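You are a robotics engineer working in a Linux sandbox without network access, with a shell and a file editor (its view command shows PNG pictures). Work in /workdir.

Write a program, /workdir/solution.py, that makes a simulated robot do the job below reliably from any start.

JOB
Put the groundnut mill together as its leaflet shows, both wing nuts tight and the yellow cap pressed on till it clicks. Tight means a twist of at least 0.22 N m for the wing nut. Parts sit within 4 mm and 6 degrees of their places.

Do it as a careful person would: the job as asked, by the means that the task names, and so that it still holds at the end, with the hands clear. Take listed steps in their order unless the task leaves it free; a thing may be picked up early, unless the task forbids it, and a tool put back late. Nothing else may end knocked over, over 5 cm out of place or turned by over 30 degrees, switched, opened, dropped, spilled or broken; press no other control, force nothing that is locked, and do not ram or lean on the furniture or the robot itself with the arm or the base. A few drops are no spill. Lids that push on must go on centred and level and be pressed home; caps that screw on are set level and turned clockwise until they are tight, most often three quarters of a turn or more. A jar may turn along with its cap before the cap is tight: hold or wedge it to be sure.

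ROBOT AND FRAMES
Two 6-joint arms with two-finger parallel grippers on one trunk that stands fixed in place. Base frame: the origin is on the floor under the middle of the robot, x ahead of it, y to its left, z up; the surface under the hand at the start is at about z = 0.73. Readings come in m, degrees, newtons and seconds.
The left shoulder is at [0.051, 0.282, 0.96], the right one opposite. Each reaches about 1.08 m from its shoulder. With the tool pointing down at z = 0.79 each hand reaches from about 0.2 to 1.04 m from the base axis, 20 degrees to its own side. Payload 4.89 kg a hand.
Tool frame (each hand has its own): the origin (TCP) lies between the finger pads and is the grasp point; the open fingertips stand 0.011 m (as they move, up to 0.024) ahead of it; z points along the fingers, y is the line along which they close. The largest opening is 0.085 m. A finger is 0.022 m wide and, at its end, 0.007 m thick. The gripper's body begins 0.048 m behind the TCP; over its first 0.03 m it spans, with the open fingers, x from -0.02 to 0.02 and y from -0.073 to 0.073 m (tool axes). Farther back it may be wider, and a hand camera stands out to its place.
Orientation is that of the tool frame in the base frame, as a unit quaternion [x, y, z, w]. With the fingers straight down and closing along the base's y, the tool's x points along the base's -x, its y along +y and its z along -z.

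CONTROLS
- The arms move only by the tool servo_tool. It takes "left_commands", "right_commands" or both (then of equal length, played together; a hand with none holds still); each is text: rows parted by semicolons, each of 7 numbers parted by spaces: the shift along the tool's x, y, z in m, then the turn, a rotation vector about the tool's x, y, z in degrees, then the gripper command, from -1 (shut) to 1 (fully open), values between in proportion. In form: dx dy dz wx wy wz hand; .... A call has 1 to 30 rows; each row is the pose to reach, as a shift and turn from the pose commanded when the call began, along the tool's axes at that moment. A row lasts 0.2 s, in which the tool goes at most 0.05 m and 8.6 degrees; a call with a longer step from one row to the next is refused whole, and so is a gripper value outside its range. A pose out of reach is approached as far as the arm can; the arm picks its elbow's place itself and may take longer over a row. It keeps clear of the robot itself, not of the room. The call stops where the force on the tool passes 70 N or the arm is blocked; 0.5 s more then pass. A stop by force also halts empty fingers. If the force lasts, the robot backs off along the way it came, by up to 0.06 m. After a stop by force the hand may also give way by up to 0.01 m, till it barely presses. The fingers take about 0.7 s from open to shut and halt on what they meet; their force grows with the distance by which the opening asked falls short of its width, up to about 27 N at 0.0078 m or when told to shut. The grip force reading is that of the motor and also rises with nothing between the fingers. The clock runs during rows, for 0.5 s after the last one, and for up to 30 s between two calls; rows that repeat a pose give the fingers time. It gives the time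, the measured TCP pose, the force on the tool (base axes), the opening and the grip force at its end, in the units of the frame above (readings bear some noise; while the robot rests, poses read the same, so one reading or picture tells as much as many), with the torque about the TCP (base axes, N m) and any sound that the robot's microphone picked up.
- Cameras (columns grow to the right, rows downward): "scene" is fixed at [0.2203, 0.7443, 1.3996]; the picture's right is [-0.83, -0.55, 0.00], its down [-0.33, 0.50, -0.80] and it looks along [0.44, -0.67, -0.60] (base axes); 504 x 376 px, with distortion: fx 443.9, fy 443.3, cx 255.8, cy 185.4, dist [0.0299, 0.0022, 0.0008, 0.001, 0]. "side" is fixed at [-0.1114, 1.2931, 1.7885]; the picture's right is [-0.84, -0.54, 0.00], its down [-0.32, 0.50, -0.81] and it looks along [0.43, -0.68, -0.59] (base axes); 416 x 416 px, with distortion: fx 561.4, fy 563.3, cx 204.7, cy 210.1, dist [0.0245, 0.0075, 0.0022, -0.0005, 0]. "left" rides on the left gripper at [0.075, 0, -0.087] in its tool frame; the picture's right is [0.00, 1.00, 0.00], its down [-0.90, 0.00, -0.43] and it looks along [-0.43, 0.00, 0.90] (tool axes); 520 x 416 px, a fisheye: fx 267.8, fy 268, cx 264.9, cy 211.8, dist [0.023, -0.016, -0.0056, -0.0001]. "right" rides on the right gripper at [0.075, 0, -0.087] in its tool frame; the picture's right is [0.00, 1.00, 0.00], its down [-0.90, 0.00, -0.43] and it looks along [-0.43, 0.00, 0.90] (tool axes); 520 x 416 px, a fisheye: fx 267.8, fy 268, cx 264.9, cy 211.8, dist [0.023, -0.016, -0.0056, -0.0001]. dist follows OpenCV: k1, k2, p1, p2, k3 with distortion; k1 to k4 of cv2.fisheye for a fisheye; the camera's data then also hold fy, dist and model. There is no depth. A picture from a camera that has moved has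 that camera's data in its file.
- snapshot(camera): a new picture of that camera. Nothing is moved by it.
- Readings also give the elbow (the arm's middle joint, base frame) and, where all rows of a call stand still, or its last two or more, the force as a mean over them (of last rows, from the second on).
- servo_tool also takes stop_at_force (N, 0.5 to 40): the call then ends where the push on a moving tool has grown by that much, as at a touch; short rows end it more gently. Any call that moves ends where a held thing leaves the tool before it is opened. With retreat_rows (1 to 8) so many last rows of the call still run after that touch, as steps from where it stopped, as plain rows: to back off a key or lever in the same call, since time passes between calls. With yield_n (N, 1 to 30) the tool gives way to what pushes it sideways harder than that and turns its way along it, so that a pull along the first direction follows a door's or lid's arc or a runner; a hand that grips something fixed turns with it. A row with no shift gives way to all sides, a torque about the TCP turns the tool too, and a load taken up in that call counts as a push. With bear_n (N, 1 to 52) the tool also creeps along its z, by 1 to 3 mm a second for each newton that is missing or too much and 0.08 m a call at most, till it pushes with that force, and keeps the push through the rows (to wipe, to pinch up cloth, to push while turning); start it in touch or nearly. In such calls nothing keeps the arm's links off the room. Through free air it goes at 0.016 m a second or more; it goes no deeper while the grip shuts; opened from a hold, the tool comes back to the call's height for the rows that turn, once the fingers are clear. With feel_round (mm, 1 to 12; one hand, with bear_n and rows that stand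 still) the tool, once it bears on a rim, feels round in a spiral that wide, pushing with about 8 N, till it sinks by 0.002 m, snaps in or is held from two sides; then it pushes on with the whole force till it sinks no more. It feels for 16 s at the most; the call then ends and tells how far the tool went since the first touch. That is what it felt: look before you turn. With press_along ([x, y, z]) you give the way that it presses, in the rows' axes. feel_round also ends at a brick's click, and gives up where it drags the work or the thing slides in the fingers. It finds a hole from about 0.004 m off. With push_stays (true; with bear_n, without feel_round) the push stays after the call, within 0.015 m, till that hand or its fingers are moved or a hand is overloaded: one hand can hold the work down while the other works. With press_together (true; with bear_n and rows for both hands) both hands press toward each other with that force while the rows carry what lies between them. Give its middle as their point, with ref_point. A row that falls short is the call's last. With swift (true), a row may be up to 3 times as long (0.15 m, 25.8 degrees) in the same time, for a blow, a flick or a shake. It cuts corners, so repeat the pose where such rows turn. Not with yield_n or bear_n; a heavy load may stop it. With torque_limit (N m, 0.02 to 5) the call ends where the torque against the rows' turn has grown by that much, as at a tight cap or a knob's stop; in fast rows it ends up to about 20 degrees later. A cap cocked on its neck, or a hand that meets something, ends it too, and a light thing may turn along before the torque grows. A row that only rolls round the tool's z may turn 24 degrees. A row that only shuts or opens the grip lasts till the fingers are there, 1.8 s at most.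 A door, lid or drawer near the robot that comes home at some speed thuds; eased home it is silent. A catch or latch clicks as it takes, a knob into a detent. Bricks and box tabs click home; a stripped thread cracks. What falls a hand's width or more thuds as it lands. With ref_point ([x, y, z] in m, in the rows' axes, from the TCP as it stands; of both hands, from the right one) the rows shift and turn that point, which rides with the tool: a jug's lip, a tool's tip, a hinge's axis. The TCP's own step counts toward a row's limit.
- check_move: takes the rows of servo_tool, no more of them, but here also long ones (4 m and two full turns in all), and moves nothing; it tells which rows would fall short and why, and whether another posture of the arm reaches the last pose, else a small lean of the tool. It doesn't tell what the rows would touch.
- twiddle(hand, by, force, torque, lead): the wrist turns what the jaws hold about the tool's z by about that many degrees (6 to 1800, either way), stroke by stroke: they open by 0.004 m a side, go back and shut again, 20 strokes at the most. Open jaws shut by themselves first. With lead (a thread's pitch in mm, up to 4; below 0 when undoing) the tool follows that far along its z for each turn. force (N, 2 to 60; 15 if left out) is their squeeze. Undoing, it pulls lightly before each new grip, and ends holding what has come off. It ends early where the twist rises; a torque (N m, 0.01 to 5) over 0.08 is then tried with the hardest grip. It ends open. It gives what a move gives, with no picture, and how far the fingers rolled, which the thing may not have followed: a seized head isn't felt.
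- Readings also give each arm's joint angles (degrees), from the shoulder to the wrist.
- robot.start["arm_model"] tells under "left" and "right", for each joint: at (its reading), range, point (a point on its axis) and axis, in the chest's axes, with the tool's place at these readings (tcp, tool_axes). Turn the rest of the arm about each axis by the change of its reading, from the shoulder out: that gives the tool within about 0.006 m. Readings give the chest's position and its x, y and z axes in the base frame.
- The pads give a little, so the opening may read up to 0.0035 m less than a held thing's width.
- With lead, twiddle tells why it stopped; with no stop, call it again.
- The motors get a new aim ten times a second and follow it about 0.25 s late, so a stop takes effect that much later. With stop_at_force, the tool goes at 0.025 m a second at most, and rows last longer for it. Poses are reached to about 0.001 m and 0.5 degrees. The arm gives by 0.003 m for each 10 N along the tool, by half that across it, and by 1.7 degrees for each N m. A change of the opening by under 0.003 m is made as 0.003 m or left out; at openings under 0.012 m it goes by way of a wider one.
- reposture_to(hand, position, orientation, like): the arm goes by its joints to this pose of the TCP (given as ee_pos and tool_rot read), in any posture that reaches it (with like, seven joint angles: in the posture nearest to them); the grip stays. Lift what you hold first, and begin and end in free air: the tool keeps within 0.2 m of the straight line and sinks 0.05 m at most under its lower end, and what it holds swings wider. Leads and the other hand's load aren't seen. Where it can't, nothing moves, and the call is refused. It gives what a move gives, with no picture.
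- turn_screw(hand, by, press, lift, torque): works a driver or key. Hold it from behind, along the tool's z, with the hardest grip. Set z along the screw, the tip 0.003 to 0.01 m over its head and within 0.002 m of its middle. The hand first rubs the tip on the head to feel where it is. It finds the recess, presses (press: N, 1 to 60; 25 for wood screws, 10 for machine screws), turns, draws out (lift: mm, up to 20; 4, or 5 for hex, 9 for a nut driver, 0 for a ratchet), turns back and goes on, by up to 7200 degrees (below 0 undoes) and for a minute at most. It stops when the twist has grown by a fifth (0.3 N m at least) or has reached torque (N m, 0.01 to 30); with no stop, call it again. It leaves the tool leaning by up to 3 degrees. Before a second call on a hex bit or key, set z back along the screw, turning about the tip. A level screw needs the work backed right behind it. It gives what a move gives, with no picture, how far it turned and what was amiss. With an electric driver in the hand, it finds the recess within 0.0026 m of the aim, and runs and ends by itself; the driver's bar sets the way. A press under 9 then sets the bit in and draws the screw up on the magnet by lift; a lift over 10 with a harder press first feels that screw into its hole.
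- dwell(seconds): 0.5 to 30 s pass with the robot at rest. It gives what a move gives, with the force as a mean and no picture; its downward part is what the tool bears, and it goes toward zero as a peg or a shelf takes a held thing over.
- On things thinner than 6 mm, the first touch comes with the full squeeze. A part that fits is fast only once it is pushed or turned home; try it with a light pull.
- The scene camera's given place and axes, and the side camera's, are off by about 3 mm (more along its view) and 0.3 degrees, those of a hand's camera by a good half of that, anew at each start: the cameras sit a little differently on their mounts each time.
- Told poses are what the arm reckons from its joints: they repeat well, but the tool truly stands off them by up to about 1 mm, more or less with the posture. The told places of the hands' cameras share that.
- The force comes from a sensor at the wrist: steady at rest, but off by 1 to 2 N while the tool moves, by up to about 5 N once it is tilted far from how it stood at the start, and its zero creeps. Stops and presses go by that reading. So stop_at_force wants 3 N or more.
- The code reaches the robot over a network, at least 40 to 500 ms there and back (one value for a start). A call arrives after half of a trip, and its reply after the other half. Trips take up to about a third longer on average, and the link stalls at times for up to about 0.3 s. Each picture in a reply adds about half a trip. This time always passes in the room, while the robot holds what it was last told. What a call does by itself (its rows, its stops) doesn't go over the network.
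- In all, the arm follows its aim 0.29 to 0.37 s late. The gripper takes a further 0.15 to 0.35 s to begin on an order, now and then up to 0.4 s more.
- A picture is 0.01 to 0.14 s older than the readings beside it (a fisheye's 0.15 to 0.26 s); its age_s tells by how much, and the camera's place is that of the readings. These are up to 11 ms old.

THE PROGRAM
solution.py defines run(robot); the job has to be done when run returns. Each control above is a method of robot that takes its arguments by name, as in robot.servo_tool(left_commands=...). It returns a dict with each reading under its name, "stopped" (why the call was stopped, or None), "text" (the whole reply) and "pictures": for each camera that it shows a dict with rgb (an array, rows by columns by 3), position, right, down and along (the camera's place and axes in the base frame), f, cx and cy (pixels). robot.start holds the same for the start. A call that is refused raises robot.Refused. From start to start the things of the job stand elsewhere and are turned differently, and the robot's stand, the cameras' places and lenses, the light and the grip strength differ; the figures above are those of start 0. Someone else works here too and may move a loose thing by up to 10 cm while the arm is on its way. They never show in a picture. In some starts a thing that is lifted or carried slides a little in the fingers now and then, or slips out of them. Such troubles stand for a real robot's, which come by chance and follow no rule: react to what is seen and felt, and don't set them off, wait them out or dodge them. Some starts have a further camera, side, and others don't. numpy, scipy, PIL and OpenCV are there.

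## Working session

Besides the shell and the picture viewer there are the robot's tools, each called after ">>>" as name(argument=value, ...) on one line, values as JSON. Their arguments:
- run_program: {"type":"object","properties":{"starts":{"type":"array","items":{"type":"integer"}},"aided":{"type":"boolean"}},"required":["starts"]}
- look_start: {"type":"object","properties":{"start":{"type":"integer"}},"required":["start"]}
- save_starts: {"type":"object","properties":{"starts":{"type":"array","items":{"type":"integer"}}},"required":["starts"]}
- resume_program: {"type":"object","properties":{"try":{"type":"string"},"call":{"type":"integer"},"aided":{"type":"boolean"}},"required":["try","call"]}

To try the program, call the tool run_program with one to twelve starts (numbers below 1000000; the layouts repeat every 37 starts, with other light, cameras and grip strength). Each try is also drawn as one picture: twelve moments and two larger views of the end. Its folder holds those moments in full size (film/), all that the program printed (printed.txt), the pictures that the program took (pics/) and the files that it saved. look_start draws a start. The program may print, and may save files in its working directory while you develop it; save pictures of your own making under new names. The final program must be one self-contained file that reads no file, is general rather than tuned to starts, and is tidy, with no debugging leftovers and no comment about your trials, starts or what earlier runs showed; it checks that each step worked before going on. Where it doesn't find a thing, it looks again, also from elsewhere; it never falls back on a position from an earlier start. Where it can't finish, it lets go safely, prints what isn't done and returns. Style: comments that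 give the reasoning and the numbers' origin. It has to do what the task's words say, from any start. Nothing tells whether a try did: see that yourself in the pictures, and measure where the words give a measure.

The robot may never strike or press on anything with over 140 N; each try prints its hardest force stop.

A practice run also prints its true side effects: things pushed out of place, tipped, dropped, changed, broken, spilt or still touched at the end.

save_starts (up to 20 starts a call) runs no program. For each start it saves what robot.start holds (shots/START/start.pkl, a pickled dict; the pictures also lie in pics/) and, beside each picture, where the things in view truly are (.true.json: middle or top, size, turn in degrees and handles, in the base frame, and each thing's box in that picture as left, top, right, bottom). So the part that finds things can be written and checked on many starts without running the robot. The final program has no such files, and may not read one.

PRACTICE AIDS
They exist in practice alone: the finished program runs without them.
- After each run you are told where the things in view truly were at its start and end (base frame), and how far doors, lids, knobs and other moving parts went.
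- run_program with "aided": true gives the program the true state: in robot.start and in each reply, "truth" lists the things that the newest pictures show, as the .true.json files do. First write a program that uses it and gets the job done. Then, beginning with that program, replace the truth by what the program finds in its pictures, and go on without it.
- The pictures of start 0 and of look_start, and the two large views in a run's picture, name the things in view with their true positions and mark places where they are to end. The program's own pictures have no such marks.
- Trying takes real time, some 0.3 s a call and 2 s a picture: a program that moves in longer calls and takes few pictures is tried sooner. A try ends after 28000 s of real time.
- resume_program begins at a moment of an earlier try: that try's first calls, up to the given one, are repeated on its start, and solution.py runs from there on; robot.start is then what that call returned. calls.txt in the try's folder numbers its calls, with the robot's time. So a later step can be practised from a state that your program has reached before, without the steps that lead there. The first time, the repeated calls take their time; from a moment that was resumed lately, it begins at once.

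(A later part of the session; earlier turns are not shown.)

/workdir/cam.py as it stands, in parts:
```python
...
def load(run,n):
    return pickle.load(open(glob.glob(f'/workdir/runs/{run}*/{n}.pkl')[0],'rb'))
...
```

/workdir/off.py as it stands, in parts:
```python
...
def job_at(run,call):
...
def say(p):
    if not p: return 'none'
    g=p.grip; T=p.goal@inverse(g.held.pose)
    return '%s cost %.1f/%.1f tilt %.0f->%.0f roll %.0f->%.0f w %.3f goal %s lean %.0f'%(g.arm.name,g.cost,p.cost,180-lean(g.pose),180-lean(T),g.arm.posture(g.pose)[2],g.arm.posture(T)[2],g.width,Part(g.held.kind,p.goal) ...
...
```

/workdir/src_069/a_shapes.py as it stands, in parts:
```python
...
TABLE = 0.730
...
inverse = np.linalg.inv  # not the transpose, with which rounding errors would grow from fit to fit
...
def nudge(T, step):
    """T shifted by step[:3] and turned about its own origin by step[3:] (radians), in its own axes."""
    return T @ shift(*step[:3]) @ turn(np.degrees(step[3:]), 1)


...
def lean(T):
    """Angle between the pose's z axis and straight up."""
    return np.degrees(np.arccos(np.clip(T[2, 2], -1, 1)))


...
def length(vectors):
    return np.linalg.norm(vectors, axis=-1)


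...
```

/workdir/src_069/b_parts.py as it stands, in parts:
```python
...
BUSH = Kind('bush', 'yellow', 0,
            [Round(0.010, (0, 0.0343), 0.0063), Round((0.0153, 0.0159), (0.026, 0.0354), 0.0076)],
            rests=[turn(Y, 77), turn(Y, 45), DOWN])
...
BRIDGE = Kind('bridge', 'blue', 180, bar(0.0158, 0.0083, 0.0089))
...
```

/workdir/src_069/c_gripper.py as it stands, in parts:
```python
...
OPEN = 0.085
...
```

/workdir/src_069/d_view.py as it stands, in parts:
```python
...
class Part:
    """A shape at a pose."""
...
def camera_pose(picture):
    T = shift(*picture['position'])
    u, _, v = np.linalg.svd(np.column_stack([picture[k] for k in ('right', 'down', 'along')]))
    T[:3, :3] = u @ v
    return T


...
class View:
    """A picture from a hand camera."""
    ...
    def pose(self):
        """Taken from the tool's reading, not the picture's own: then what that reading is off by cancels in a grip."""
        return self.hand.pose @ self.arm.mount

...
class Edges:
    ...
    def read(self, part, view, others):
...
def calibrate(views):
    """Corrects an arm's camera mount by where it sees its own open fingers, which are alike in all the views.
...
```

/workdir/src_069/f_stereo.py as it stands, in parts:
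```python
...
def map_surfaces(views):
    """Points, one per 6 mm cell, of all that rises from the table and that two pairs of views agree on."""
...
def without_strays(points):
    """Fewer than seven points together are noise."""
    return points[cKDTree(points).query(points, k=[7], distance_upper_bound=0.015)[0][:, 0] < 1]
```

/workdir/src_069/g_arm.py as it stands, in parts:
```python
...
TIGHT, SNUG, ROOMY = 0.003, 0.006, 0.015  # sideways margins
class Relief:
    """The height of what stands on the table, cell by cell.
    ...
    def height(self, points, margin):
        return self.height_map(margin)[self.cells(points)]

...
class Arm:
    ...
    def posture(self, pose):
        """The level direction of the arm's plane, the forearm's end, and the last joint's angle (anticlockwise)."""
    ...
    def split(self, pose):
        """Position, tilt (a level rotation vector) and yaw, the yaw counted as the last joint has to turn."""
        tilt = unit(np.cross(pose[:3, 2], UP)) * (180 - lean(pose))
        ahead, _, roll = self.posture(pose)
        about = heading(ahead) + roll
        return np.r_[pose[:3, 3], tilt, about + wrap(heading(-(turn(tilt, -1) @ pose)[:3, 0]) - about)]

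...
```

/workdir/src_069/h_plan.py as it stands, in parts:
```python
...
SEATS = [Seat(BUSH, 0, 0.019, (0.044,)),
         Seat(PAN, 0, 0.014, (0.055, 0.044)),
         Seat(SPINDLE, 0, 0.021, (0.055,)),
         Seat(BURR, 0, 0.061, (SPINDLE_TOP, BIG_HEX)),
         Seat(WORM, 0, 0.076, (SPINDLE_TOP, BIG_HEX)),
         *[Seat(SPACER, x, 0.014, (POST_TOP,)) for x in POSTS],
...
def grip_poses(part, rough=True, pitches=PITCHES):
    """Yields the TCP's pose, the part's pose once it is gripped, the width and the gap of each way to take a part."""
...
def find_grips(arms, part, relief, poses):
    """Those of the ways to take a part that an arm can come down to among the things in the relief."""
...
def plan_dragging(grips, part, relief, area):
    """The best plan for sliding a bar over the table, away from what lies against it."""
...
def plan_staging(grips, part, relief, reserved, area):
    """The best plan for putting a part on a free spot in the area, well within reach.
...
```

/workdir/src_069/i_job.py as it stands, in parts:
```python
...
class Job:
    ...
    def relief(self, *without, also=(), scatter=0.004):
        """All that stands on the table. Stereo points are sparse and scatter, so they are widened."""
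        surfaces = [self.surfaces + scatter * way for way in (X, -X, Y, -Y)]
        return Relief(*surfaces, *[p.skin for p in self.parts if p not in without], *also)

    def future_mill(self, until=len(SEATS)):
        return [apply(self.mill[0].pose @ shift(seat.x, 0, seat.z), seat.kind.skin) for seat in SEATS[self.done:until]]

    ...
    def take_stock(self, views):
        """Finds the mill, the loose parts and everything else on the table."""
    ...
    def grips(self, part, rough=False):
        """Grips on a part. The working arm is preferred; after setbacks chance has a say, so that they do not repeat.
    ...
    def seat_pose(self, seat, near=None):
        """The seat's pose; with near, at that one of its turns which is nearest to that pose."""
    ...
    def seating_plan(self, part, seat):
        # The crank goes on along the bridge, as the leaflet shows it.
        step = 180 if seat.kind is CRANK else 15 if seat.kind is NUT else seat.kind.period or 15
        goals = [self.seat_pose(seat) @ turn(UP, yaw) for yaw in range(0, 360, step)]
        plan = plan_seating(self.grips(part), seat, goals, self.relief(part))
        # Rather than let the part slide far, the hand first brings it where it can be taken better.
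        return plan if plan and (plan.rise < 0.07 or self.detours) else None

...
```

```bash
cd /workdir && python3 build.py final && cmp solution.py solution_final_070.py && echo restored; cat t_s.py; grep -n "def view_of" -A14 dev.py; grep -n "class View" -A32 src/d_view.py; ls runs/071_start527/pics | grep png | tr '\n' ' ' | cut -c1-1900; cat runs/071_start527/pics/$(ls runs/071_start527/pics | grep json | sed -n 10p); cat src/f_stereo.py
```

```text
2338 lines
restored
"""re-run a later survey offline: t_s.py RUN CALL SURVEY_INDEX"""
from off import *
run,call,idx=sys.argv[1],int(sys.argv[2]),int(sys.argv[3])
job=job_at(run,call); sv=[r for r in records(run) if r['tag']=='survey']
first=[r for r in records(run) if r['tag']=='found'][0]
job.first_look=[view_of(run,n) for n in sv[0]['views']][::2],parts_of(first['mill']+first['loose'])
V=[view_of(run,n) for n in sv[idx]['views']]
t=time.time(); before=list(job.loose); job.take_stock(V); print('took',time.time()-t)
for p in job.loose:
    if p not in before:
        tr=truth_of(p,V); print(p.kind.name,p.middle,'lean %.0f'%lean(p.pose),'x',p.pose[:3,0],getattr(p,'score',0),tr and (tr['centre'],tr['tilt']))
        print('  plan',say(staging(job,p)))
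        vs=best_views(p,V[::2],4); save('a',tile([draw([p],v,size=300) for v in vs],4))
45:def view_of(run,n,error=None):
46-    d=pickle.load(open(f'/workdir/runs/{run}/v%03d.pkl'%n,'rb')); pic=d['pic']; pic['rgb']=cv2.imdecode(pic['rgb'],1)
47-    a=ARMS.setdefault((run,d['arm']),FakeArm(d['arm'])); a.pose=d['pose']; a.opening=d['opening']
48-    if 'mount' in d and error!='keep': a.mount=d['mount']; a.contrast=d.get('contrast',a.contrast)
49-    v=View(pic,a); v.truth=d['truth']; v.id=n; return v
50-def records(run): return pickle.load(open(f'/workdir/runs/{run}/records.pkl','rb'))
51-BYNAME={k.name:k for k in [*KINDS.values(),HOLDER]}
52-def parts_of(l): return [Part(BYNAME[n],T) for n,T in l or []]
53-NAMES={k.name:n for n,k in KINDS.items()}
54-def truth_of(part,views):
55-    c=[t for v in views for t in v.truth if t['name']==NAMES.get(part.kind.name)]
56-    return min(c,key=lambda t:length(part.middle-t['centre'])) if c else None
57-def calibrate_run(run):
58-    V=[view_of(run,n,'keep') for n in range(1,21)]
59-    for name in ('left','right'): calibrate([v for v in V if v.arm.name==name])
43:class View:
44-    """A picture from a hand camera."""
45-
46-    def __init__(self, picture, arm):
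47-        self.arm = arm
48-        self.focal, self.centre = np.array([picture['f'], picture['fy']]), np.array([picture['cx'], picture['cy']])
49-        self.bend = np.r_[picture['dist'][3::-1], 1]
50-        self.hand = Part(gripper(arm.opening), arm.pose)
51-        self.rgb = cv2.GaussianBlur(picture['rgb'].astype(np.float32), (0, 0), 0.6)
52-
53-    @property
54-    def pose(self):
55-        """Taken from the tool's reading, not the picture's own: then what that reading is off by cancels in a grip."""
56-        return self.hand.pose @ self.arm.mount
57-
58-    @property
59-    def eye(self):
60-        return self.pose[:3, 3]
61-
62-    def project(self, points):
63-        p = apply(inverse(self.pose), points)
64-        r = length(p[..., :2]) + 1e-12
65-        angle = np.minimum(np.arctan2(r, p[..., 2]), 1.4)
66-        return self.centre + self.focal * p[..., :2] * (angle * np.polyval(self.bend, angle ** 2) / r)[..., None]
67-
68-    def shows(self, pixels):
69-        """The fisheye's picture is a circle of about 1.04 rad, cut by the sensor's sides."""
70-        size = np.array(self.rgb.shape[1::-1])
71-        return (length((pixels - self.centre) / self.focal) < 1.0) & np.all((pixels > 4) & (pixels < size - 5), axis=-1)
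72-
73-    @functools.cached_property
74-    def unscreened(self):
75-        """1 at the pixels that show the room, 0 at the fingers and outside the lens's circle."""
000_left.png 000_right.png 000_scene.png 000_side.png 007_left.png 009_left.png 012_left.png 014_left.png 017_left.png 019_left.png 022_left.png 024_left.png 027_left.png 029_left.png 032_left.png 034_left.png 037_left.png 039_left.png 047_right.png 049_right.png 052_right.png 054_right.png 057_right.png 059_right.png 062_right.png 064_right.png 067_right.png 069_right.png 076_left.png 078_left.png 082_left.png 094_left.png 096_left.png 098_left.png 100_left.png 103_left.png 105_left.png 107_left.png 109_left.png 112_left.png 114_left.png 116_left.png 118_left.png 121_left.png 123_left.png 129_right.png 131_right.png 133_right.png 135_right.png 138_right.png 140_right.png 142_right.png 144_right.png 147_right.png 149_right.png 153_right.png 155_right.png 159_right.png 161_right.png 164_right.png 172_right.png 180_right.png 182_right.png 189_left.png 191_left.png 195_left.png 203_left.png 211_left.png 214_left.png 221_right.png 224_right.png 227_right.png 234_right.png 241_right.png 243_right.png 250_left.png 252_left.png 255_left.png 259_left.png 266_left.png 275_left.png 277_left.png 280_left.png 282_left.png 289_left.png 298_left.png 300_left.png 303_left.png 310_left.png 320_left.png 322_left.png 325_left.png 334_left.png 342_left.png 345_left.png 349_left.png 356_left.png 361_left.png 363_left.png 369_left.png 371_left.png 374_left.png 382_left.png 394_left.png 397_left.png 401_left.png 408_left.png 417_left.png 419_left.png 426_right.png 428_right.png 431_right.png 439_right.png 447_right.png 449_right.png 452_right.png 462_right.png 471_right.png 481_right.png 483_right.png 485_right.png 487_right.png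 489_right.png 491_right.png 493_right.png 495_right.png 497_right.png 499_right.png 504_left.png 506_left.png 508_left.png 510_left.png 512_left.png 514_left.png 517_left.png 519_left.png 521_left.png 523_left.png 525_left.png 527_left.png 529_left.png 531_left.png
{"position": [0.7481, 0.3058, 1.1375], "right": [-0.9846, 0.1749, -0.0002], "down": [0.158, 0.8897, 0.4283], "along": [0.0752, 0.4217, -0.9036], "f": 267.8, "cx": 264.9, "cy": 211.8, "fy": 268.0, "dist": [0.023, -0.016, -0.0056, -0.0001], "model": "fisheye", "age_s": 0.196}

def stereo_points(near, far):
    """Points on the surfaces that two views show, the second taken a little further along x.

    Both are mapped onto the table's plane, where a thing's height turns into a shift along x.
    """
    pixel, under = 0.0015, np.r_[near.eye[:2], TABLE]
    plane = grid(under + (-0.3, -0.5, 0), under + (0.65, 0.5, 0), pixel)[:, :, 0].swapaxes(0, 1)
    images, masks = zip(*[(sample(v.rgb, p).astype(np.uint8), sample(v.unscreened, p) > 0.99)
                          for v in (near, far) for p in [v.project(plane)]])
    matcher = cv2.StereoSGBM_create(-24, 96, 5, P1=400, P2=2400, disp12MaxDiff=1, uniquenessRatio=15,
                                    speckleWindowSize=60, speckleRange=1)
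    pad = ((0, 0), (72, 24), (0, 0))
    disparity = matcher.compute(*[np.pad(image, pad) for image in images])[:, 72:-24] / 16
    # Only where the picture changes along x is the shift measured rather than guessed.
    contrast = length(cv2.Sobel(images[0], cv2.CV_32F, 1, 0)) / 14
    rows, columns = np.nonzero(masks[0] & (disparity > 0.5) & (contrast > 3 * near.arm.contrast))
    seen = masks[1][rows, np.maximum(columns - disparity[rows, columns].astype(int), 0)]
    rows, columns = rows[seen], columns[seen]
    base = length(far.eye - near.eye)
    return near.eye + (plane[rows, columns] - near.eye) * (base / (base + pixel * disparity[rows, columns]))[:, None]


def map_surfaces(views):
    """Points, one per 6 mm cell, of all that rises from the table and that two pairs of views agree on."""
    clouds = [stereo_points(near, far) for near, far in zip(views[::2], views[1::2])]
    clouds = [c[c[:, 2] > TABLE + 0.015] for c in clouds]
    clouds = [c[np.unique(c // 0.003, axis=0, return_index=True)[1]] for c in clouds]
    points = np.vstack(clouds)
    votes = sum(cKDTree(c).query(points, k=[3], distance_upper_bound=0.006)[0][:, 0] < 1 for c in clouds)
    points = points[votes >= 2]
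    return points[np.unique(points // 0.006, axis=0, return_index=True)[1]]


def without_strays(points):
    """Fewer than seven points together are noise."""
    return points[cKDTree(points).query(points, k=[7], distance_upper_bound=0.015)[0][:, 0] < 1]
```

```bash
cd /workdir && grep STEP runs/072_start527/log.txt | cut -c1-60 | tail -4; cat > t_527.py <<'EOF'
from off import *
from PIL import Image
run='072_start527'; S=pickle.load(open(f'runs/{run}/states.pkl','rb'))
jobs={c:job_at(run,c) for c in S}
job=[j for j in jobs.values() if j.done==11 and len(j.mill)==12][0]; early=[j for j in jobs.values() if j.mill][0]
bridge=[p for p in job.loose if p.kind is BRIDGE][0]
print('own',say(job.seating_plan(bridge,job.seat)))
nominal={a.name:inverse(a.pose) for a in job.arms}
def view(f):
    d=json.load(open(f[:-3]+'json')); d['rgb']=np.array(Image.open(f).convert('RGB'))
    name=f.split('_')[-1][:-4]; arm=copy.copy([a for a in job.arms if a.name==name][0])
    j0=json.load(open(f'runs/071_start527/pics/000_{name}.json')); a0=[a for a in jobs[0].arms if a.name==name][0]
    arm.pose=camera_pose(d)@inverse(a0.mount); arm.opening=OPEN
    return View(d,arm)
F=sorted(glob.glob('runs/071_start527/pics/*.png')); num=lambda f:int(f.split('/')[-1][:3])
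for lo,hi in ((7,69),(94,149)):
    V=[view(f) for f in F if lo<=num(f)<=hi]
    surfaces=without_strays(map_surfaces(V))
    near=Relief(*[p.skin for p in early.parts],*early.future_mill()).height(surfaces,ROOMY)
    s=without_strays(surfaces[(near<TABLE+0.001)|(surfaces[:,2]>near+0.03)])
    m=s[length((s-job.mill[0].middle)[:,:2])<0.14]
    print(len(V),'views; points near mill',len(m)); print(m[np.argsort(-m[:,2])][:12])
    job.surfaces=s; print(' plan',say(job.seating_plan(bridge,job.seat)), len(job.grips(bridge)))
EOF
python3 t_527.py
```

```text
 592.3 STEP 248 advance 8 hopper
 648.0 STEP 270 advance 9 spacer
 695.7 STEP 290 advance 10 spacer
 766.9 STEP 318 advance 11 bridge
own left cost 0.7/0.7 tilt 0->0 roll 113->95 w 0.032 goal [0.8098 0.1093 0.8909] lean 0
24 views; points near mill 51
[[0.9478 0.1259 0.774 ]
 [0.9478 0.1272 0.774 ]
 [0.947  0.1251 0.7733]
 [0.9476 0.1273 0.769 ]
 [0.9487 0.1211 0.7657]
 [0.9477 0.1275 0.7653]
 [0.9472 0.1326 0.7623]
 [0.9406 0.1021 0.758 ]
 [0.9398 0.1333 0.7572]
 [0.9398 0.1291 0.7572]
 [0.9426 0.1291 0.7572]
 [0.9446 0.1353 0.7564]]
 plan left cost 0.7/0.7 tilt 0->0 roll 113->95 w 0.032 goal [0.8098 0.1093 0.8909] lean 0 28
24 views; points near mill 55
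[[0.9449 0.1385 0.7658]
 [0.9467 0.1354 0.7626]
 [0.9461 0.1058 0.7616]
 [0.9464 0.1289 0.7591]
 [0.9424 0.1447 0.7586]
 [0.9466 0.1106 0.7583]
 [0.9418 0.1446 0.7578]
 [0.9481 0.1118 0.7575]
 [0.9481 0.0908 0.7575]
 [0.9447 0.0812 0.7567]
 [0.9464 0.1384 0.7563]
 [0.9434 0.1501 0.7562]]
 plan left cost 0.7/0.7 tilt 0->0 roll 113->95 w 0.032 goal [0.8098 0.1093 0.8909] lean 0 28
```

```bash
cd /workdir && python3 - <<'EOF'
import cv2,json,numpy as np,glob
ims=[]
for n in (431,439,447,449,452,462,471,481):
    f=glob.glob(f'runs/071_start527/pics/{n}_*.png')[0]; d=json.load(open(f[:-3]+'json')); print(f[-13:],d['position'],d['along'])
    ims.append(cv2.resize(cv2.imread(f),None,fx=.75,fy=.75))
cv2.imwrite('v/a.png',np.vstack([np.hstack(ims[:4]),np.hstack(ims[4:])]))
EOF
```

```text
431_right.png [0.7957, -0.1762, 0.8784] [0.7143, 0.4101, -0.5671]
439_right.png [0.7475, 0.0854, 1.0357] [0.5108, 0.6495, -0.5632]
447_right.png [0.7949, 0.0102, 1.0846] [-0.1539, 0.3994, -0.9038]
449_right.png [0.7399, 0.1508, 1.0837] [0.1619, -0.4086, -0.8982]
452_right.png [0.5206, -0.0813, 0.8777] [0.0127, 0.4348, -0.9005]
462_right.png [0.5238, 0.0843, 0.8792] [0.0116, 0.4265, -0.9045]
471_right.png [0.524, 0.1147, 0.8799] [0.0121, 0.4255, -0.9048]
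481_right.png [0.5378, -0.1393, 1.1373] [0.4269, 0.0007, -0.9043]
```

View /workdir/v/a.png

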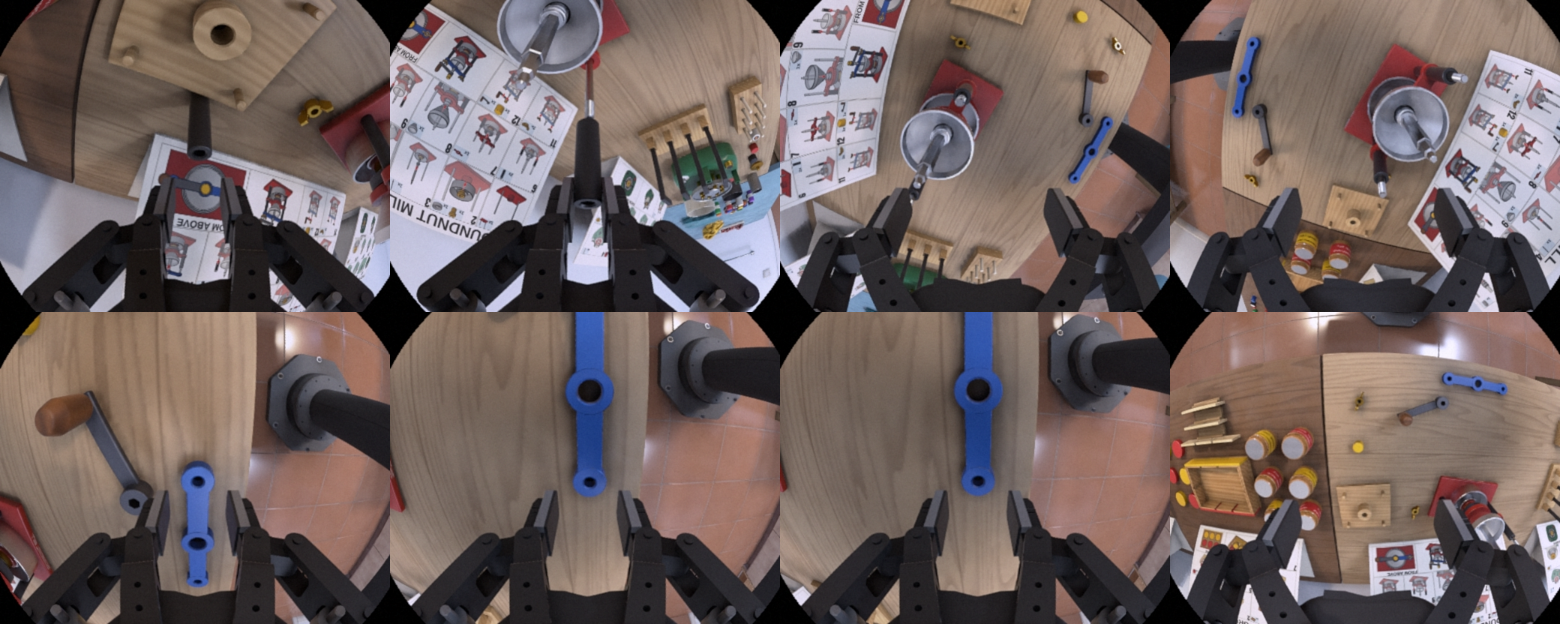

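```bash
cd /workdir && cat > t_527b.py <<'EOF'
exec(open('t_527.py').read().split("for lo,hi")[0])
V1=[view(f) for f in F if 7<=num(f)<=69]; V2=[view(f) for f in F if 94<=num(f)<=149]
for v in V1+V2: v.hand=Part(v.hand.kind,v.hand.pose)
j=early; j.first_look=V1[::2],[Part(p.kind,p.pose) for p in j.parts]
j.loose=[p for p in j.loose if p.kind is not BUSH]; before=list(j.loose)
j.take_stock(V2)
print('new',[(p.kind.name,p.middle) for p in j.loose if p not in before]); print('lost',[(p.kind.name,p.middle) for p in before if p not in j.loose])
b=[p for p in j.loose if p.kind is BRIDGE][0]; s=j.surfaces
m=s[(abs(s[:,0]-0.52)<0.12)&(abs(s[:,1]-0.08)<0.25)]; print(len(m)); print(m)
job.surfaces=s; print(len(job.grips(bridge)),len(find_grips(job.arms,bridge,job.relief(bridge),grip_poses(bridge,False))))
hi=s[s[:,2]>0.93]; print('high',len(hi), np.unique(np.round(hi/0.05)*0.05,axis=0))
EOF
python3 t_527b.py
```

```text
own left cost 0.7/0.7 tilt 0->0 roll 113->95 w 0.032 goal [0.8098 0.1093 0.8909] lean 0
new [('bush', array([0.6627, 0.1491, 0.7468]))]
lost []
0
[]
28 28
high 0 []
```

```bash
cd /workdir && cat > t_527c.py <<'EOF'
exec(open('t_527.py').read().split("for lo,hi")[0])
print('active',job.active.name)
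print('stage',say(plan_staging(job.grips(bridge),bridge,job.relief(bridge),job.relief(bridge,also=job.future_mill()),job.area)))
p=plan_dragging(job.grips(bridge,True),bridge,job.relief(bridge),job.area); print('drag',say(p),p.grip.pose[:3,3])
for g in sorted(job.grips(bridge,True),key=lambda g:g.cost)[:12]: print(g.arm.name,round(g.cost,2),g.pose[:3,3],round(g.arm.posture(g.pose)[2]))
for f in F:
    if 150<num(f)<482 or num(f)>530 and num(f)<560:
        v=view(f); print(f[-13:-4],v.hand.pose[:3,3],'tilt %.0f'%(180-lean(v.hand.pose)))
EOF
python3 t_527c.py
```

```text
own left cost 0.7/0.7 tilt 0->0 roll 113->95 w 0.032 goal [0.8098 0.1093 0.8909] lean 0
active right
stage right cost 0.0/0.2 tilt 0->0 roll 54->48 w 0.032 goal [0.525  0.155  0.7356] lean 0
drag right cost 0.0/0.3 tilt 0->0 roll 54->53 w 0.032 goal [0.5318 0.0907 0.7356] lean 0 [0.5241 0.0618 0.755 ]
right 0.0 [0.5241 0.0618 0.755 ] 54
right 0.0 [0.5254 0.1297 0.7555] 50
right 0.0 [0.5254 0.1297 0.7555] 80
right 0.0 [0.5254 0.1297 0.7555] 20
right 0.0 [0.5254 0.1297 0.7555] -100
right 0.06 [0.5241 0.0618 0.755 ] -126
right 0.1 [0.5254 0.1297 0.7555] -130
right 0.4 [0.5254 0.1297 0.7555] -160
left 0.7 [0.5241 0.0618 0.755 ] 113
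left 0.7 [0.5241 0.0618 0.755 ] -67
left 0.7 [0.5254 0.1297 0.7555] 107
left 0.7 [0.5254 0.1297 0.7555] 77
153_right [0.6623 0.148  0.8186] tilt 0
155_right [0.6616 0.1491 0.8188] tilt 0
159_right [0.7762 0.0866 0.9612] tilt 0
161_right [0.7774 0.0873 0.9618] tilt 0
164_right [0.6734 0.138  0.8134] tilt 30
172_right [0.8006 0.1106 0.8264] tilt 22
180_right [0.7768 0.0856 0.9608] tilt 0
182_right [0.7761 0.0869 0.961 ] tilt 0
/189_left [0.8104 0.1105 0.9614] tilt 0
/191_left [0.8103 0.1086 0.9613] tilt 0
/195_left [0.8565 0.3189 0.8029] tilt 0
/203_left [0.8097 0.1103 0.8291] tilt 0
/211_left [0.8104 0.1105 0.9611] tilt 0
/214_left [0.8104 0.1087 0.9613] tilt 0
221_right [0.7762 0.0867 0.9607] tilt 0
224_right [0.7769 0.0854 0.961 ] tilt 0
227_right [ 0.8219 -0.1466  0.9887] tilt 15
234_right [0.8074 0.108  0.9743] tilt 15
241_right [0.7646 0.0773 0.9967] tilt 0
243_right [0.7636 0.0777 0.9967] tilt 0
/250_left [0.8098 0.1098 0.9966] tilt 0
/252_left [0.8098 0.1078 0.9967] tilt 0
/255_left [0.5637 0.3478 0.7898] tilt 30
/259_left [0.5572 0.348  0.7893] tilt 30
/266_left [0.81   0.1136 0.9853] tilt 30
/275_left [0.8096 0.11   0.9974] tilt 0
/277_left [0.8098 0.1078 0.9969] tilt 0
/280_left [0.5192 0.2216 0.8117] tilt 0
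/282_left [0.5206 0.2206 0.8116] tilt 0
/289_left [0.8088 0.1082 1.0091] tilt 0
/298_left [0.8099 0.11   0.9966] tilt 0
/300_left [0.81   0.1083 0.997 ] tilt 0
/303_left [ 0.7225 -0.1449  0.8373] tilt 0
/310_left [0.801  0.0403 0.9958] tilt 0
/320_left [0.8103 0.1084 0.9968] tilt 0
/322_left [0.8104 0.1101 0.9966] tilt 0
/325_left [ 0.6701 -0.0971  0.8375] tilt 0
/334_left [0.8191 0.1756 0.9965] tilt 0
/342_left [0.8101 0.1084 0.9964] tilt 0
/345_left [0.8103 0.1099 0.9962] tilt 0
/349_left [0.6618 0.1504 0.7867] tilt 30
/356_left [0.8111 0.1099 0.9826] tilt 30
/361_left [0.8107 0.1103 0.9351] tilt 30
/363_left [0.8114 0.1103 0.9309] tilt 30
/369_left [0.8105 0.1086 0.9966] tilt 0
/371_left [0.8106 0.1103 0.9959] tilt 0
/374_left [0.7023 0.3233 0.8373] tilt 45
/382_left [0.7722 0.128  1.0327] tilt 46
/394_left [0.8101 0.1095 0.9969] tilt 1
/397_left [0.8104 0.1079 0.9965] tilt 0
/401_left [ 0.7099 -0.0494  0.8364] tilt 0
/408_left [0.8011 0.0425 0.9959] tilt 0
/417_left [0.8102 0.1098 0.9965] tilt 0
/419_left [0.8101 0.1079 0.9967] tilt 0
426_right [0.7683 0.0809 0.9967] tilt 0
428_right [0.7688 0.0799 0.997 ] tilt 0
431_right [ 0.8902 -0.1214  0.8402] tilt 30
439_right [0.8148 0.1717 0.998 ] tilt 30
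447_right [0.7674 0.0804 0.9967] tilt 0
449_right [0.7684 0.0798 0.9968] tilt 0
452_right [ 0.5221 -0.0053  0.7904] tilt 0
462_right [0.5254 0.1595 0.7912] tilt 0
471_right [0.5258 0.1898 0.7918] tilt 0
481_right [ 0.6131 -0.139   1.0493] tilt 0
/531_left [0.6321 0.1609 1.0496] tilt 0
/534_left [0.8121 0.108  0.9968] tilt 0
/536_left [0.8112 0.1094 0.9964] tilt 0
/539_left [0.5258 0.0915 0.7923] tilt 0
/547_left [0.8101 0.1094 0.9864] tilt 0
/552_left [0.8103 0.1096 0.9403] tilt 1
/554_left [0.8106 0.1095 0.9371] tilt 1
```

```bash
cd /workdir && cat > t_527d.py <<'EOF'
exec(open('t_527.py').read().split("for lo,hi")[0])
j=jobs[0]
def view2(f):
    d=json.load(open(f[:-3]+'json')); d['rgb']=np.array(Image.open(f).convert('RGB'))
    name=f.split('_')[-1][:-4]; arm=[a for a in j.arms if a.name==name][0]
    arm.pose=camera_pose(d)@inverse(M[name]); arm.opening=OPEN
    return View(d,arm)
M={a.name:a.mount.copy() for a in j.arms}
V1=[view2(f) for f in F if 7<=num(f)<=69]
for a in j.arms: calibrate([v for v in V1 if v.arm is a]); print(a.name,a.contrast,[b.contrast for b in job.arms if b.name==a.name])
j.surveys=1; j.take_stock(V1)
def region(s): return s[(abs(s[:,0]-0.5)<0.12)&(abs(s[:,1]-0.08)<0.12)]
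print('first',len(j.loose),region(j.surfaces))
V2=[view2(f) for f in F if 94<=num(f)<=149]
j.loose=[p for p in j.loose if p.kind is not BUSH]; before=list(j.loose)
j.take_stock(V2)
print('new',[(p.kind.name,p.middle) for p in j.loose if p not in before]); print('lost',[(p.kind.name,p.middle) for p in before if p not in j.loose])
print('second',region(j.surfaces))
raw=map_surfaces(V2); r=region(raw); r=r[r[:,0]<0.56]; print('raw',r)
for p in j.loose: print(p.kind.name,p.middle,round(lean(p.pose)))
EOF
python3 t_527d.py
```

```text
own left cost 0.7/0.7 tilt 0->0 roll 113->95 w 0.032 goal [0.8098 0.1093 0.8909] lean 0
left 0.8731631842860277 [np.float64(0.8645463956438977)]
right 0.8982214486253434 [np.float64(0.8663737468097521)]
first 16 []
new [('bush', array([0.6627, 0.1492, 0.7469]))]
lost []
second []
raw [[ 0.5126  0.1987  0.7546]
 [ 0.5277  0.0538  0.7456]
 [ 0.5278  0.0549  0.7465]
 [ 0.5293 -0.0126  0.7457]
 [ 0.5291 -0.0111  0.7456]
 [ 0.5291  0.0524  0.7456]
 [ 0.5299  0.0541  0.7453]
 [ 0.5315  0.0601  0.7461]
 [ 0.5349  0.0538  0.7456]
 [ 0.5343  0.0555  0.7453]
 [ 0.5343  0.0601  0.7461]]
plate [0.6615 0.1507 0.7356] 0
bridge [0.5236 0.0613 0.7356] 0
hopper [0.7423 0.3083 0.7599] 0
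pan [0.8583 0.3168 0.7469] 0
burr [0.561  0.348  0.7372] 0
crank [ 0.5906 -0.0285  0.759 ] 0
worm [0.5198 0.2207 0.7492] 0
spindle [ 0.8238 -0.1459  0.8424] 0
cap [ 0.6693 -0.1599  0.7386] 0
wing nut [ 0.8396 -0.0194  0.7387] 0
wing nut [ 0.5762 -0.1538  0.7387] 0
spacer [ 0.7097 -0.0499  0.7619] 0
spacer [ 0.7218 -0.1442  0.7619] 0
spacer [ 0.8955 -0.1187  0.7619] 0
spacer [ 0.6701 -0.097   0.7619] 0
bush [0.6627 0.1492 0.7469] 54
```

```bash
cd /workdir && cat > t_527e.py <<'EOF'
exec(open('t_527.py').read().split("for lo,hi")[0])
import multiprocessing as mp
def work(seed):
    rng=np.random.default_rng(seed); j=job_at(run,0); M={a.name:a.mount.copy() for a in j.arms}
    def view2(f):
        d=json.load(open(f[:-3]+'json')); d['rgb']=np.array(Image.open(f).convert('RGB'))
        name=f.split('_')[-1][:-4]; arm=[a for a in j.arms if a.name==name][0]
        arm.pose=nudge(camera_pose(d)@inverse(M[name]),rng.normal(size=6)*(5e-5,5e-5,5e-5,1e-4,1e-4,1e-4)); arm.opening=OPEN
        return View(d,arm)
    V1=[view2(f) for f in F if 7<=num(f)<=69]
    for a in j.arms: calibrate([v for v in V1 if v.arm is a])
    j.surveys=1; j.take_stock(V1); out=[]
    def report():
        odd=[(p.kind.name,p.middle) for p in j.loose if min(length(p.middle-q.middle) for q in early.loose if q.kind is p.kind)>0.006]
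        s=j.surfaces; s=s[(abs(s[:,0]-0.5)<0.12)&(abs(s[:,1]-0.08)<0.12)]
        out.append(f'{seed}: {len(j.loose)} odd {odd} ghosts {len(s)} {s[:3]}')
    report()
    j.loose=[p for p in j.loose if p.kind is not BUSH]
    j.take_stock([view2(f) for f in F if 94<=num(f)<=149]); report()
    return '\n'.join(out)
with mp.Pool(2) as P:
    for s in P.imap(work,range(10)): print(s,flush=True)
EOF
timeout 570 python3 t_527e.py; sed -n '/^def is_still_there/,/^def /p' src/e_find.py
```

```text
own left cost 0.7/0.7 tilt 0->0 roll 113->95 w 0.032 goal [0.8098 0.1093 0.8909] lean 0
0: 16 odd [] ghosts 0 []
0: 16 odd [('bush', array([0.6628, 0.1492, 0.7469]))] ghosts 0 []
1: 16 odd [] ghosts 0 []
1: 16 odd [('bush', array([0.6627, 0.1492, 0.7469]))] ghosts 0 []
2: 16 odd [] ghosts 0 []
2: 16 odd [('bush', array([0.6627, 0.1492, 0.7468]))] ghosts 0 []
3: 16 odd [] ghosts 0 []
3: 16 odd [('bush', array([0.6626, 0.1497, 0.747 ]))] ghosts 0 []
4: 16 odd [] ghosts 0 []
4: 16 odd [('bush', array([0.6625, 0.1498, 0.7468]))] ghosts 0 []
5: 16 odd [] ghosts 0 []
5: 16 odd [('bush', array([0.6627, 0.1492, 0.7469]))] ghosts 0 []
6: 16 odd [] ghosts 0 []
6: 16 odd [('bush', array([0.6626, 0.1497, 0.747 ]))] ghosts 0 []
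7: 16 odd [] ghosts 0 []
7: 16 odd [('bush', array([0.6627, 0.1493, 0.7468]))] ghosts 0 []
8: 16 odd [] ghosts 0 []
8: 16 odd [('bush', array([0.6627, 0.1493, 0.7469]))] ghosts 0 []
9: 16 odd [] ghosts 0 []
9: 16 odd [('bush', array([0.6628, 0.1493, 0.7469]))] ghosts 0 []
def is_still_there(part, views, others):
    near, others, seen = best_views(part, views, 4), neighbours(part, others, 0.15), Part(part.kind, part.pose)
    support = fit(seen, near, rest_play(part, 0.0015), others, rest_frame(part)) if len(near) > 1 else 0
    return support > 1.25 * SEEN and is_shown(seen, near, support, 0.35, others) and length(seen.middle - part.middle) < 0.003


def right_way_up(cap, views):
```

```bash
cd /workdir && grep -n -A14 "def note_view" src/y_debug.py; grep -n "#dbg" src/[a-f]_*.py | cut -c1-170; sed -n 1,62p runs/071_start527/calls.txt | tail -8; sed -n 63,135p runs/071_start527/calls.txt | awk '{printf "%s:%s:%s ", $1,$2,substr($4,1,2)}'; sed -n '/^def find_parts/,/^def /p' src/e_find.py
```

```text
25:def note_view(arm, reply):
26-    view = View(reply['pictures'][arm.name], arm)
27-    DBG['n'] += 1
28-    view.id, view.truth = DBG['n'], reply.get('truth') or []
29-    pic = dict(reply['pictures'][arm.name]); pic['rgb'] = cv2.imencode('.png', pic['rgb'])[1]
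30-    pickle.dump(dict(pic=pic, arm=arm.name, pose=arm.pose, opening=arm.opening, mount=arm.mount, contrast=arm.contrast, truth=view.truth), open('v%03d.pkl' % view.id, 'wb'))
31-    return view
32-
33-
34-def versus(part, views):
35-    c = [t for v in views for t in v.truth if t['name'] == NAMES.get(part.kind.name)]
36-    if not c:
37-        return ''
38-    t = min(c, key=lambda t: length(part.middle - t['centre']))
39-    yaw = ' yaw %.1f' % wrap(heading(part.pose[:3, 0]) - t['yaw'], part.kind.period) if part.kind.period else ''
src/e_find.py:260:        if part: part.score = worth, sorted([0, *[f[0] for f in free]])[-2]  #dbg
55 91.1 s snapshot
56 121.8 s servo_tool
57 127.6 s servo_tool
58 133.7 s servo_tool
59 136.0 s servo_tool
60 136.2 s snapshot
61 139.3 s servo_tool
62 139.5 s snapshot
63:145.4:se 64:147.9:se 65:148.1:sn 66:150.2:se 67:153.1:se 68:155.3:se 69:157.2:se 70:159.3:se 71:161.6:se 72:165.1:se 73:170.9:se 74:171.1:sn 75:172.7:se 76:172.8:sn 77:175.6:se 78:175.8:sn 79:177.5:se 80:177.7:sn 81:181.7:se 82:181.9:sn 83:183.4:se 84:183.6:sn 85:187.2:se 86:187.4:sn 87:188.9:se 88:189.1:sn 89:194.9:se 90:195.1:sn 91:196.8:se 92:197.0:sn 93:201.0:se 94:201.2:sn 95:202.7:se 96:202.9:sn 97:206.9:se 98:207.1:sn 99:208.6:se 100:208.8:sn 101:210.8:se 102:215.9:se 103:221.1:se 104:222.8:se 105:223.0:sn 106:224.5:se 107:224.7:sn 108:227.4:se 109:227.6:sn 110:229.4:se 111:229.6:sn 112:233.5:se 113:233.7:sn 114:235.5:se 115:235.7:sn 116:241.6:se 117:241.8:sn 118:243.6:se 119:243.8:sn 120:247.1:se 121:247.3:sn 122:248.9:se 123:249.1:sn 124:266.8:se 125:270.1:se 126:270.3:sn 127:273.4:se 128:273.6:sn 129:280.6:se 130:283.9:se 131:284.1:sn 132:287.2:se 133:287.4:sn 134:292.0:se 135:294.4:se def find_parts(kinds, views, known, surfaces, toppled=False, last_seen=(), doubt=lambda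 part: 0):
    """The best match in the views for each of the kinds; those that nothing matches are left out.

    Spacers are also sought lying, and so is everything if it may have toppled. Real parts score over 0.4
    and chance matches mostly under 0.3; a part that is hidden now keeps the place where it was last seen.
    """
    def matches(kind, first, last, parts):
        for rest in range(len(kind.rests) if kind is SPACER or toppled else 1):
            for merit, part in candidates(kind, rest, volume, last)[first:]:
                near, others = best_views(part, views, 4), neighbours(part, parts, 0.15)
                covered = 0 if kind in (BASE, PLATE, BRIDGE) else np.clip(3 * cover(part, surfaces) - 0.3, 0, 1)
                if len(near) > 1 and colour_share(part, near, others) > 0.1:
                    score = fit_resting(part, near, others) + 0.4 * merit - 0.05 * (rest > 0) - 0.3 * covered
                    if kind is SPINDLE and not rest:
                        # It can stand only in its holder, which is a surer sign than the colour of its small collar.
                        score, near = score - 0.35 + (find_holder(part, views)[0] if score > 0.2 else 0), None
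                    yield score + plausibility(part, volume, parts) - doubt(part), part, near

    def nested(kind, parts):
        """A slim part that falls into the hopper or the pan stands in its tube. An empty tube scores 0.3 at most."""
        for vessel in (p for p in parts if p.kind in (HOPPER, PAN) and p.pose[2, 3] < TABLE + 0.005):
            part = Part(kind, vessel.pose)
            support = fit(part, best_views(part, views, 4), rest_play(part, 0.002), [vessel])
            if support > 0.42:
                yield support, part, None

    def best_match(kind, parts):
        """The worth of the kind's best match that is not among the parts, and that match."""
        few = 6 + 2 * kinds.count(kind)
        if kind not in pools:
            pools[kind] = [*((0.3, part, None) for part in last_seen if part.kind is kind), *matches(kind, 0, few, parts),
                           *(nested(kind, parts) if toppled and kind in (BUSH, WORM, SPACER) else ())]
        free = [(score * (min(1, 0.1 + 1.5 * colour_share(part, near, parts)) if near else 1), part)
                for score, part, near in pools[kind] if part not in parts and not overlaps(part, parts)]
        worth, part = max(free, key=lambda match: match[0], default=(0, None))
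        if worth < 0.4 and kind not in widened:  # other things of its colour, such as jars' lids, can fill the first places
            widened.add(kind)
            pools[kind] += matches(kind, few, few + 20, parts)
            return best_match(kind, parts)
        if part: part.score = worth, sorted([0, *[f[0] for f in free]])[-2]  #dbg
        return worth, part

    def choose(*bars):
        """Gives each of the kinds in turn its best match if that passes the first bar; those left over get the next bar."""
        total, found = 0, []
        for bar in bars:
            for kind in (collections.Counter(kinds) - collections.Counter(part.kind for part in found)).elements():
                worth, part = best_match(kind, known + found)
                if worth > bar:
                    total, found = total + worth, found + [part]
        return total, found

    # A false match can be made up of smaller real parts, or be a piece of a larger one: each way of choosing guards against one.
    volume, pools, widened = colour_volume(views), {}, set()
    return max(choose(0.5, 0.2), choose(0.2), key=lambda choice: choice[0])[1]
```

```bash
cd /workdir && cat >> t_527d.py <<'EOF'
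for seat in SEATS[:11]:
    j.loose.remove(next(p for p in j.loose if p.kind is seat.kind)); j.mill.append(Part(seat.kind,j.seat_pose(seat)))
j.done=11; j.active=j.arms[1]; b=[p for p in j.loose if p.kind is BRIDGE][0]
print(b.pose,[h.middle for h in j.holder]); print(say(j.seating_plan(b,j.seat)))
for g in sorted(j.grips(b,True),key=lambda g:g.cost)[:60]: print(g.arm.name,round(g.cost,2),g.pose[:3,3],round(g.arm.posture(g.pose)[2])) if g.pose[1,3]<0.02 else 0
EOF
python3 t_527d.py | tail -22; python3 - <<'EOF'
import cv2,glob,numpy as np
F=[f for f in sorted(glob.glob('/workdir/runs/071_start527/pics/*.png')) if 94<=int(f.split('/')[-1][:3])<=149]
ims=[cv2.resize(cv2.imread(f),None,fx=.5,fy=.5,interpolation=cv2.INTER_AREA) for f in F]
cv2.imwrite('/workdir/v/a.png',np.vstack([np.hstack(ims[k:k+6]) for k in range(0,24,6)]))
EOF
```

```text
spacer [ 0.6701 -0.097   0.7619] 0
bush [0.6627 0.1492 0.7469] 54
[[ 0.0166 -0.9999  0.      0.5236]
 [ 0.9999  0.0166  0.      0.0613]
 [ 0.      0.      1.      0.7297]
 [ 0.      0.      0.      1.    ]] [array([ 0.8241, -0.145 ,  0.75  ])]
left cost 0.7/0.7 tilt 0->0 roll -66->-85 w 0.032 goal [0.8106 0.1099 0.8909] lean 0
right 0.8 [ 0.5225 -0.0067  0.7555] 60
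right 0.8 [ 0.5225 -0.0067  0.7555] -120
right 1.0 [ 0.524  -0.0042  0.7575] 26
right 1.34 [ 0.524  -0.0042  0.7575] -154
left 1.5 [ 0.5225 -0.0067  0.7555] 119
left 1.5 [ 0.5225 -0.0067  0.7555] -61
left 1.7 [ 0.524  -0.0042  0.7575] 83
left 1.7 [ 0.524  -0.0042  0.7575] -97
right 1.8 [ 0.5225 -0.0095  0.7575] 65
right 1.8 [ 0.5226 -0.0038  0.7575] 54
right 1.8 [ 0.5211 -0.0042  0.7575] 83
right 1.8 [ 0.5225 -0.0095  0.7575] -115
right 1.8 [ 0.5211 -0.0042  0.7575] -97
right 1.86 [ 0.5226 -0.0038  0.7575] -126
right 2.0 [ 0.5256 -0.0015  0.7578] 22
```

View /workdir/v/a.png

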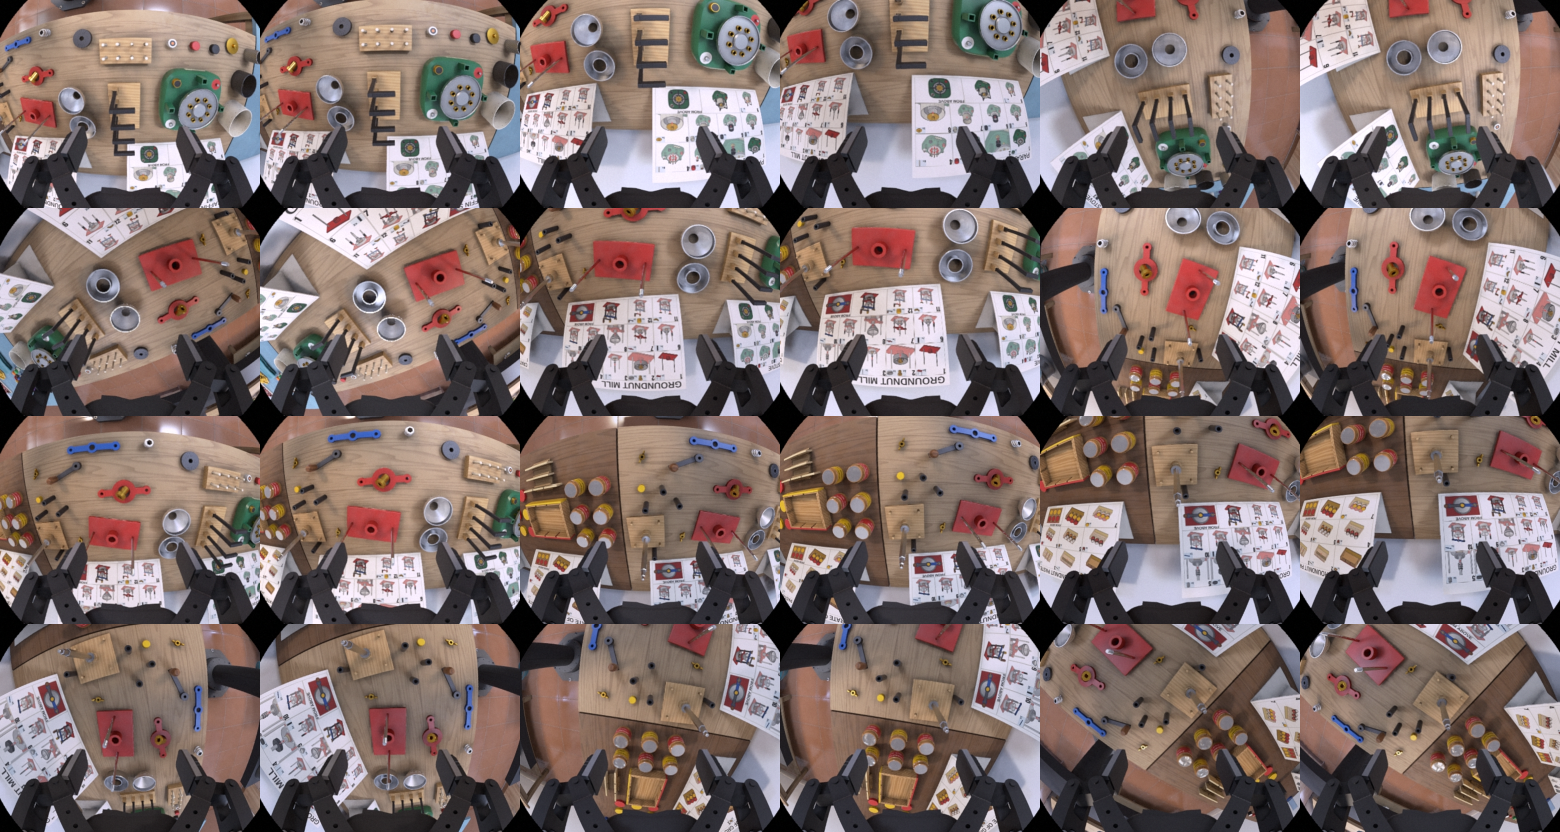

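```bash
cd /workdir && grep -l "no way to put" runs/0[456]*/printed.txt; python3 - <<'EOF'
from dev import *
D=[]
for n in range(1,25):
    d=pickle.load(open('/workdir/runs/072_start527/v%03d.pkl'%n,'rb')); T=inverse(d['pose']@d['mount'])@camera_pose(d['pic'])
    D.append(np.r_[T[:3,3]*1000,Rotation.from_matrix(T[:3,:3]).as_rotvec(degrees=True)])
D=np.array(D); print(D[:14].std(0),D[14:].std(0)); print(np.abs(D[:14]-D[:14].mean(0)).max(0))
EOF
sed -i 's/(5e-5,5e-5,5e-5,1e-4,1e-4,1e-4)/(3e-4,3e-4,3e-4,6e-4,6e-4,6e-4)/; s/range(10)/range(8)/' t_527e.py; timeout 550 python3 t_527e.py
```

```text
runs/043_start426/printed.txt
runs/044_start429/printed.txt
runs/046_start429/printed.txt
runs/048_start430/printed.txt
runs/050_start427/printed.txt
runs/057_start451/printed.txt
runs/066_start502/printed.txt
[0.3591 0.4396 0.29   0.0867 0.0692 0.0354] [0.447  0.4857 0.2484 0.0742 0.0882 0.0445]
[0.6557 0.8552 0.6315 0.1555 0.1547 0.0769]
own left cost 0.7/0.7 tilt 0->0 roll 113->95 w 0.032 goal [0.8098 0.1093 0.8909] lean 0
0: 16 odd [] ghosts 0 []
0: 16 odd [('bush', array([0.6629, 0.1498, 0.7469]))] ghosts 1 [[ 0.6195 -0.0352  0.7474]]
1: 16 odd [] ghosts 0 []
1: 16 odd [('bush', array([0.6626, 0.149 , 0.7471]))] ghosts 0 []
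2: 16 odd [] ghosts 0 []
2: 16 odd [('bush', array([0.6626, 0.1501, 0.7465]))] ghosts 0 []
3: 16 odd [] ghosts 0 []
3: 16 odd [('bush', array([0.6626, 0.149 , 0.7468]))] ghosts 0 []
4: 16 odd [] ghosts 0 []
4: 16 odd [('bush', array([0.6621, 0.1492, 0.7464]))] ghosts 0 []
5: 16 odd [] ghosts 0 []
5: 16 odd [('bush', array([0.6623, 0.1496, 0.7471]))] ghosts 0 []
6: 16 odd [] ghosts 0 []
6: 16 odd [('bush', array([0.6626, 0.1492, 0.7471]))] ghosts 0 []
7: 16 odd [] ghosts 0 []
7: 16 odd [('bush', array([0.6627, 0.1497, 0.7463]))] ghosts 0 []
```

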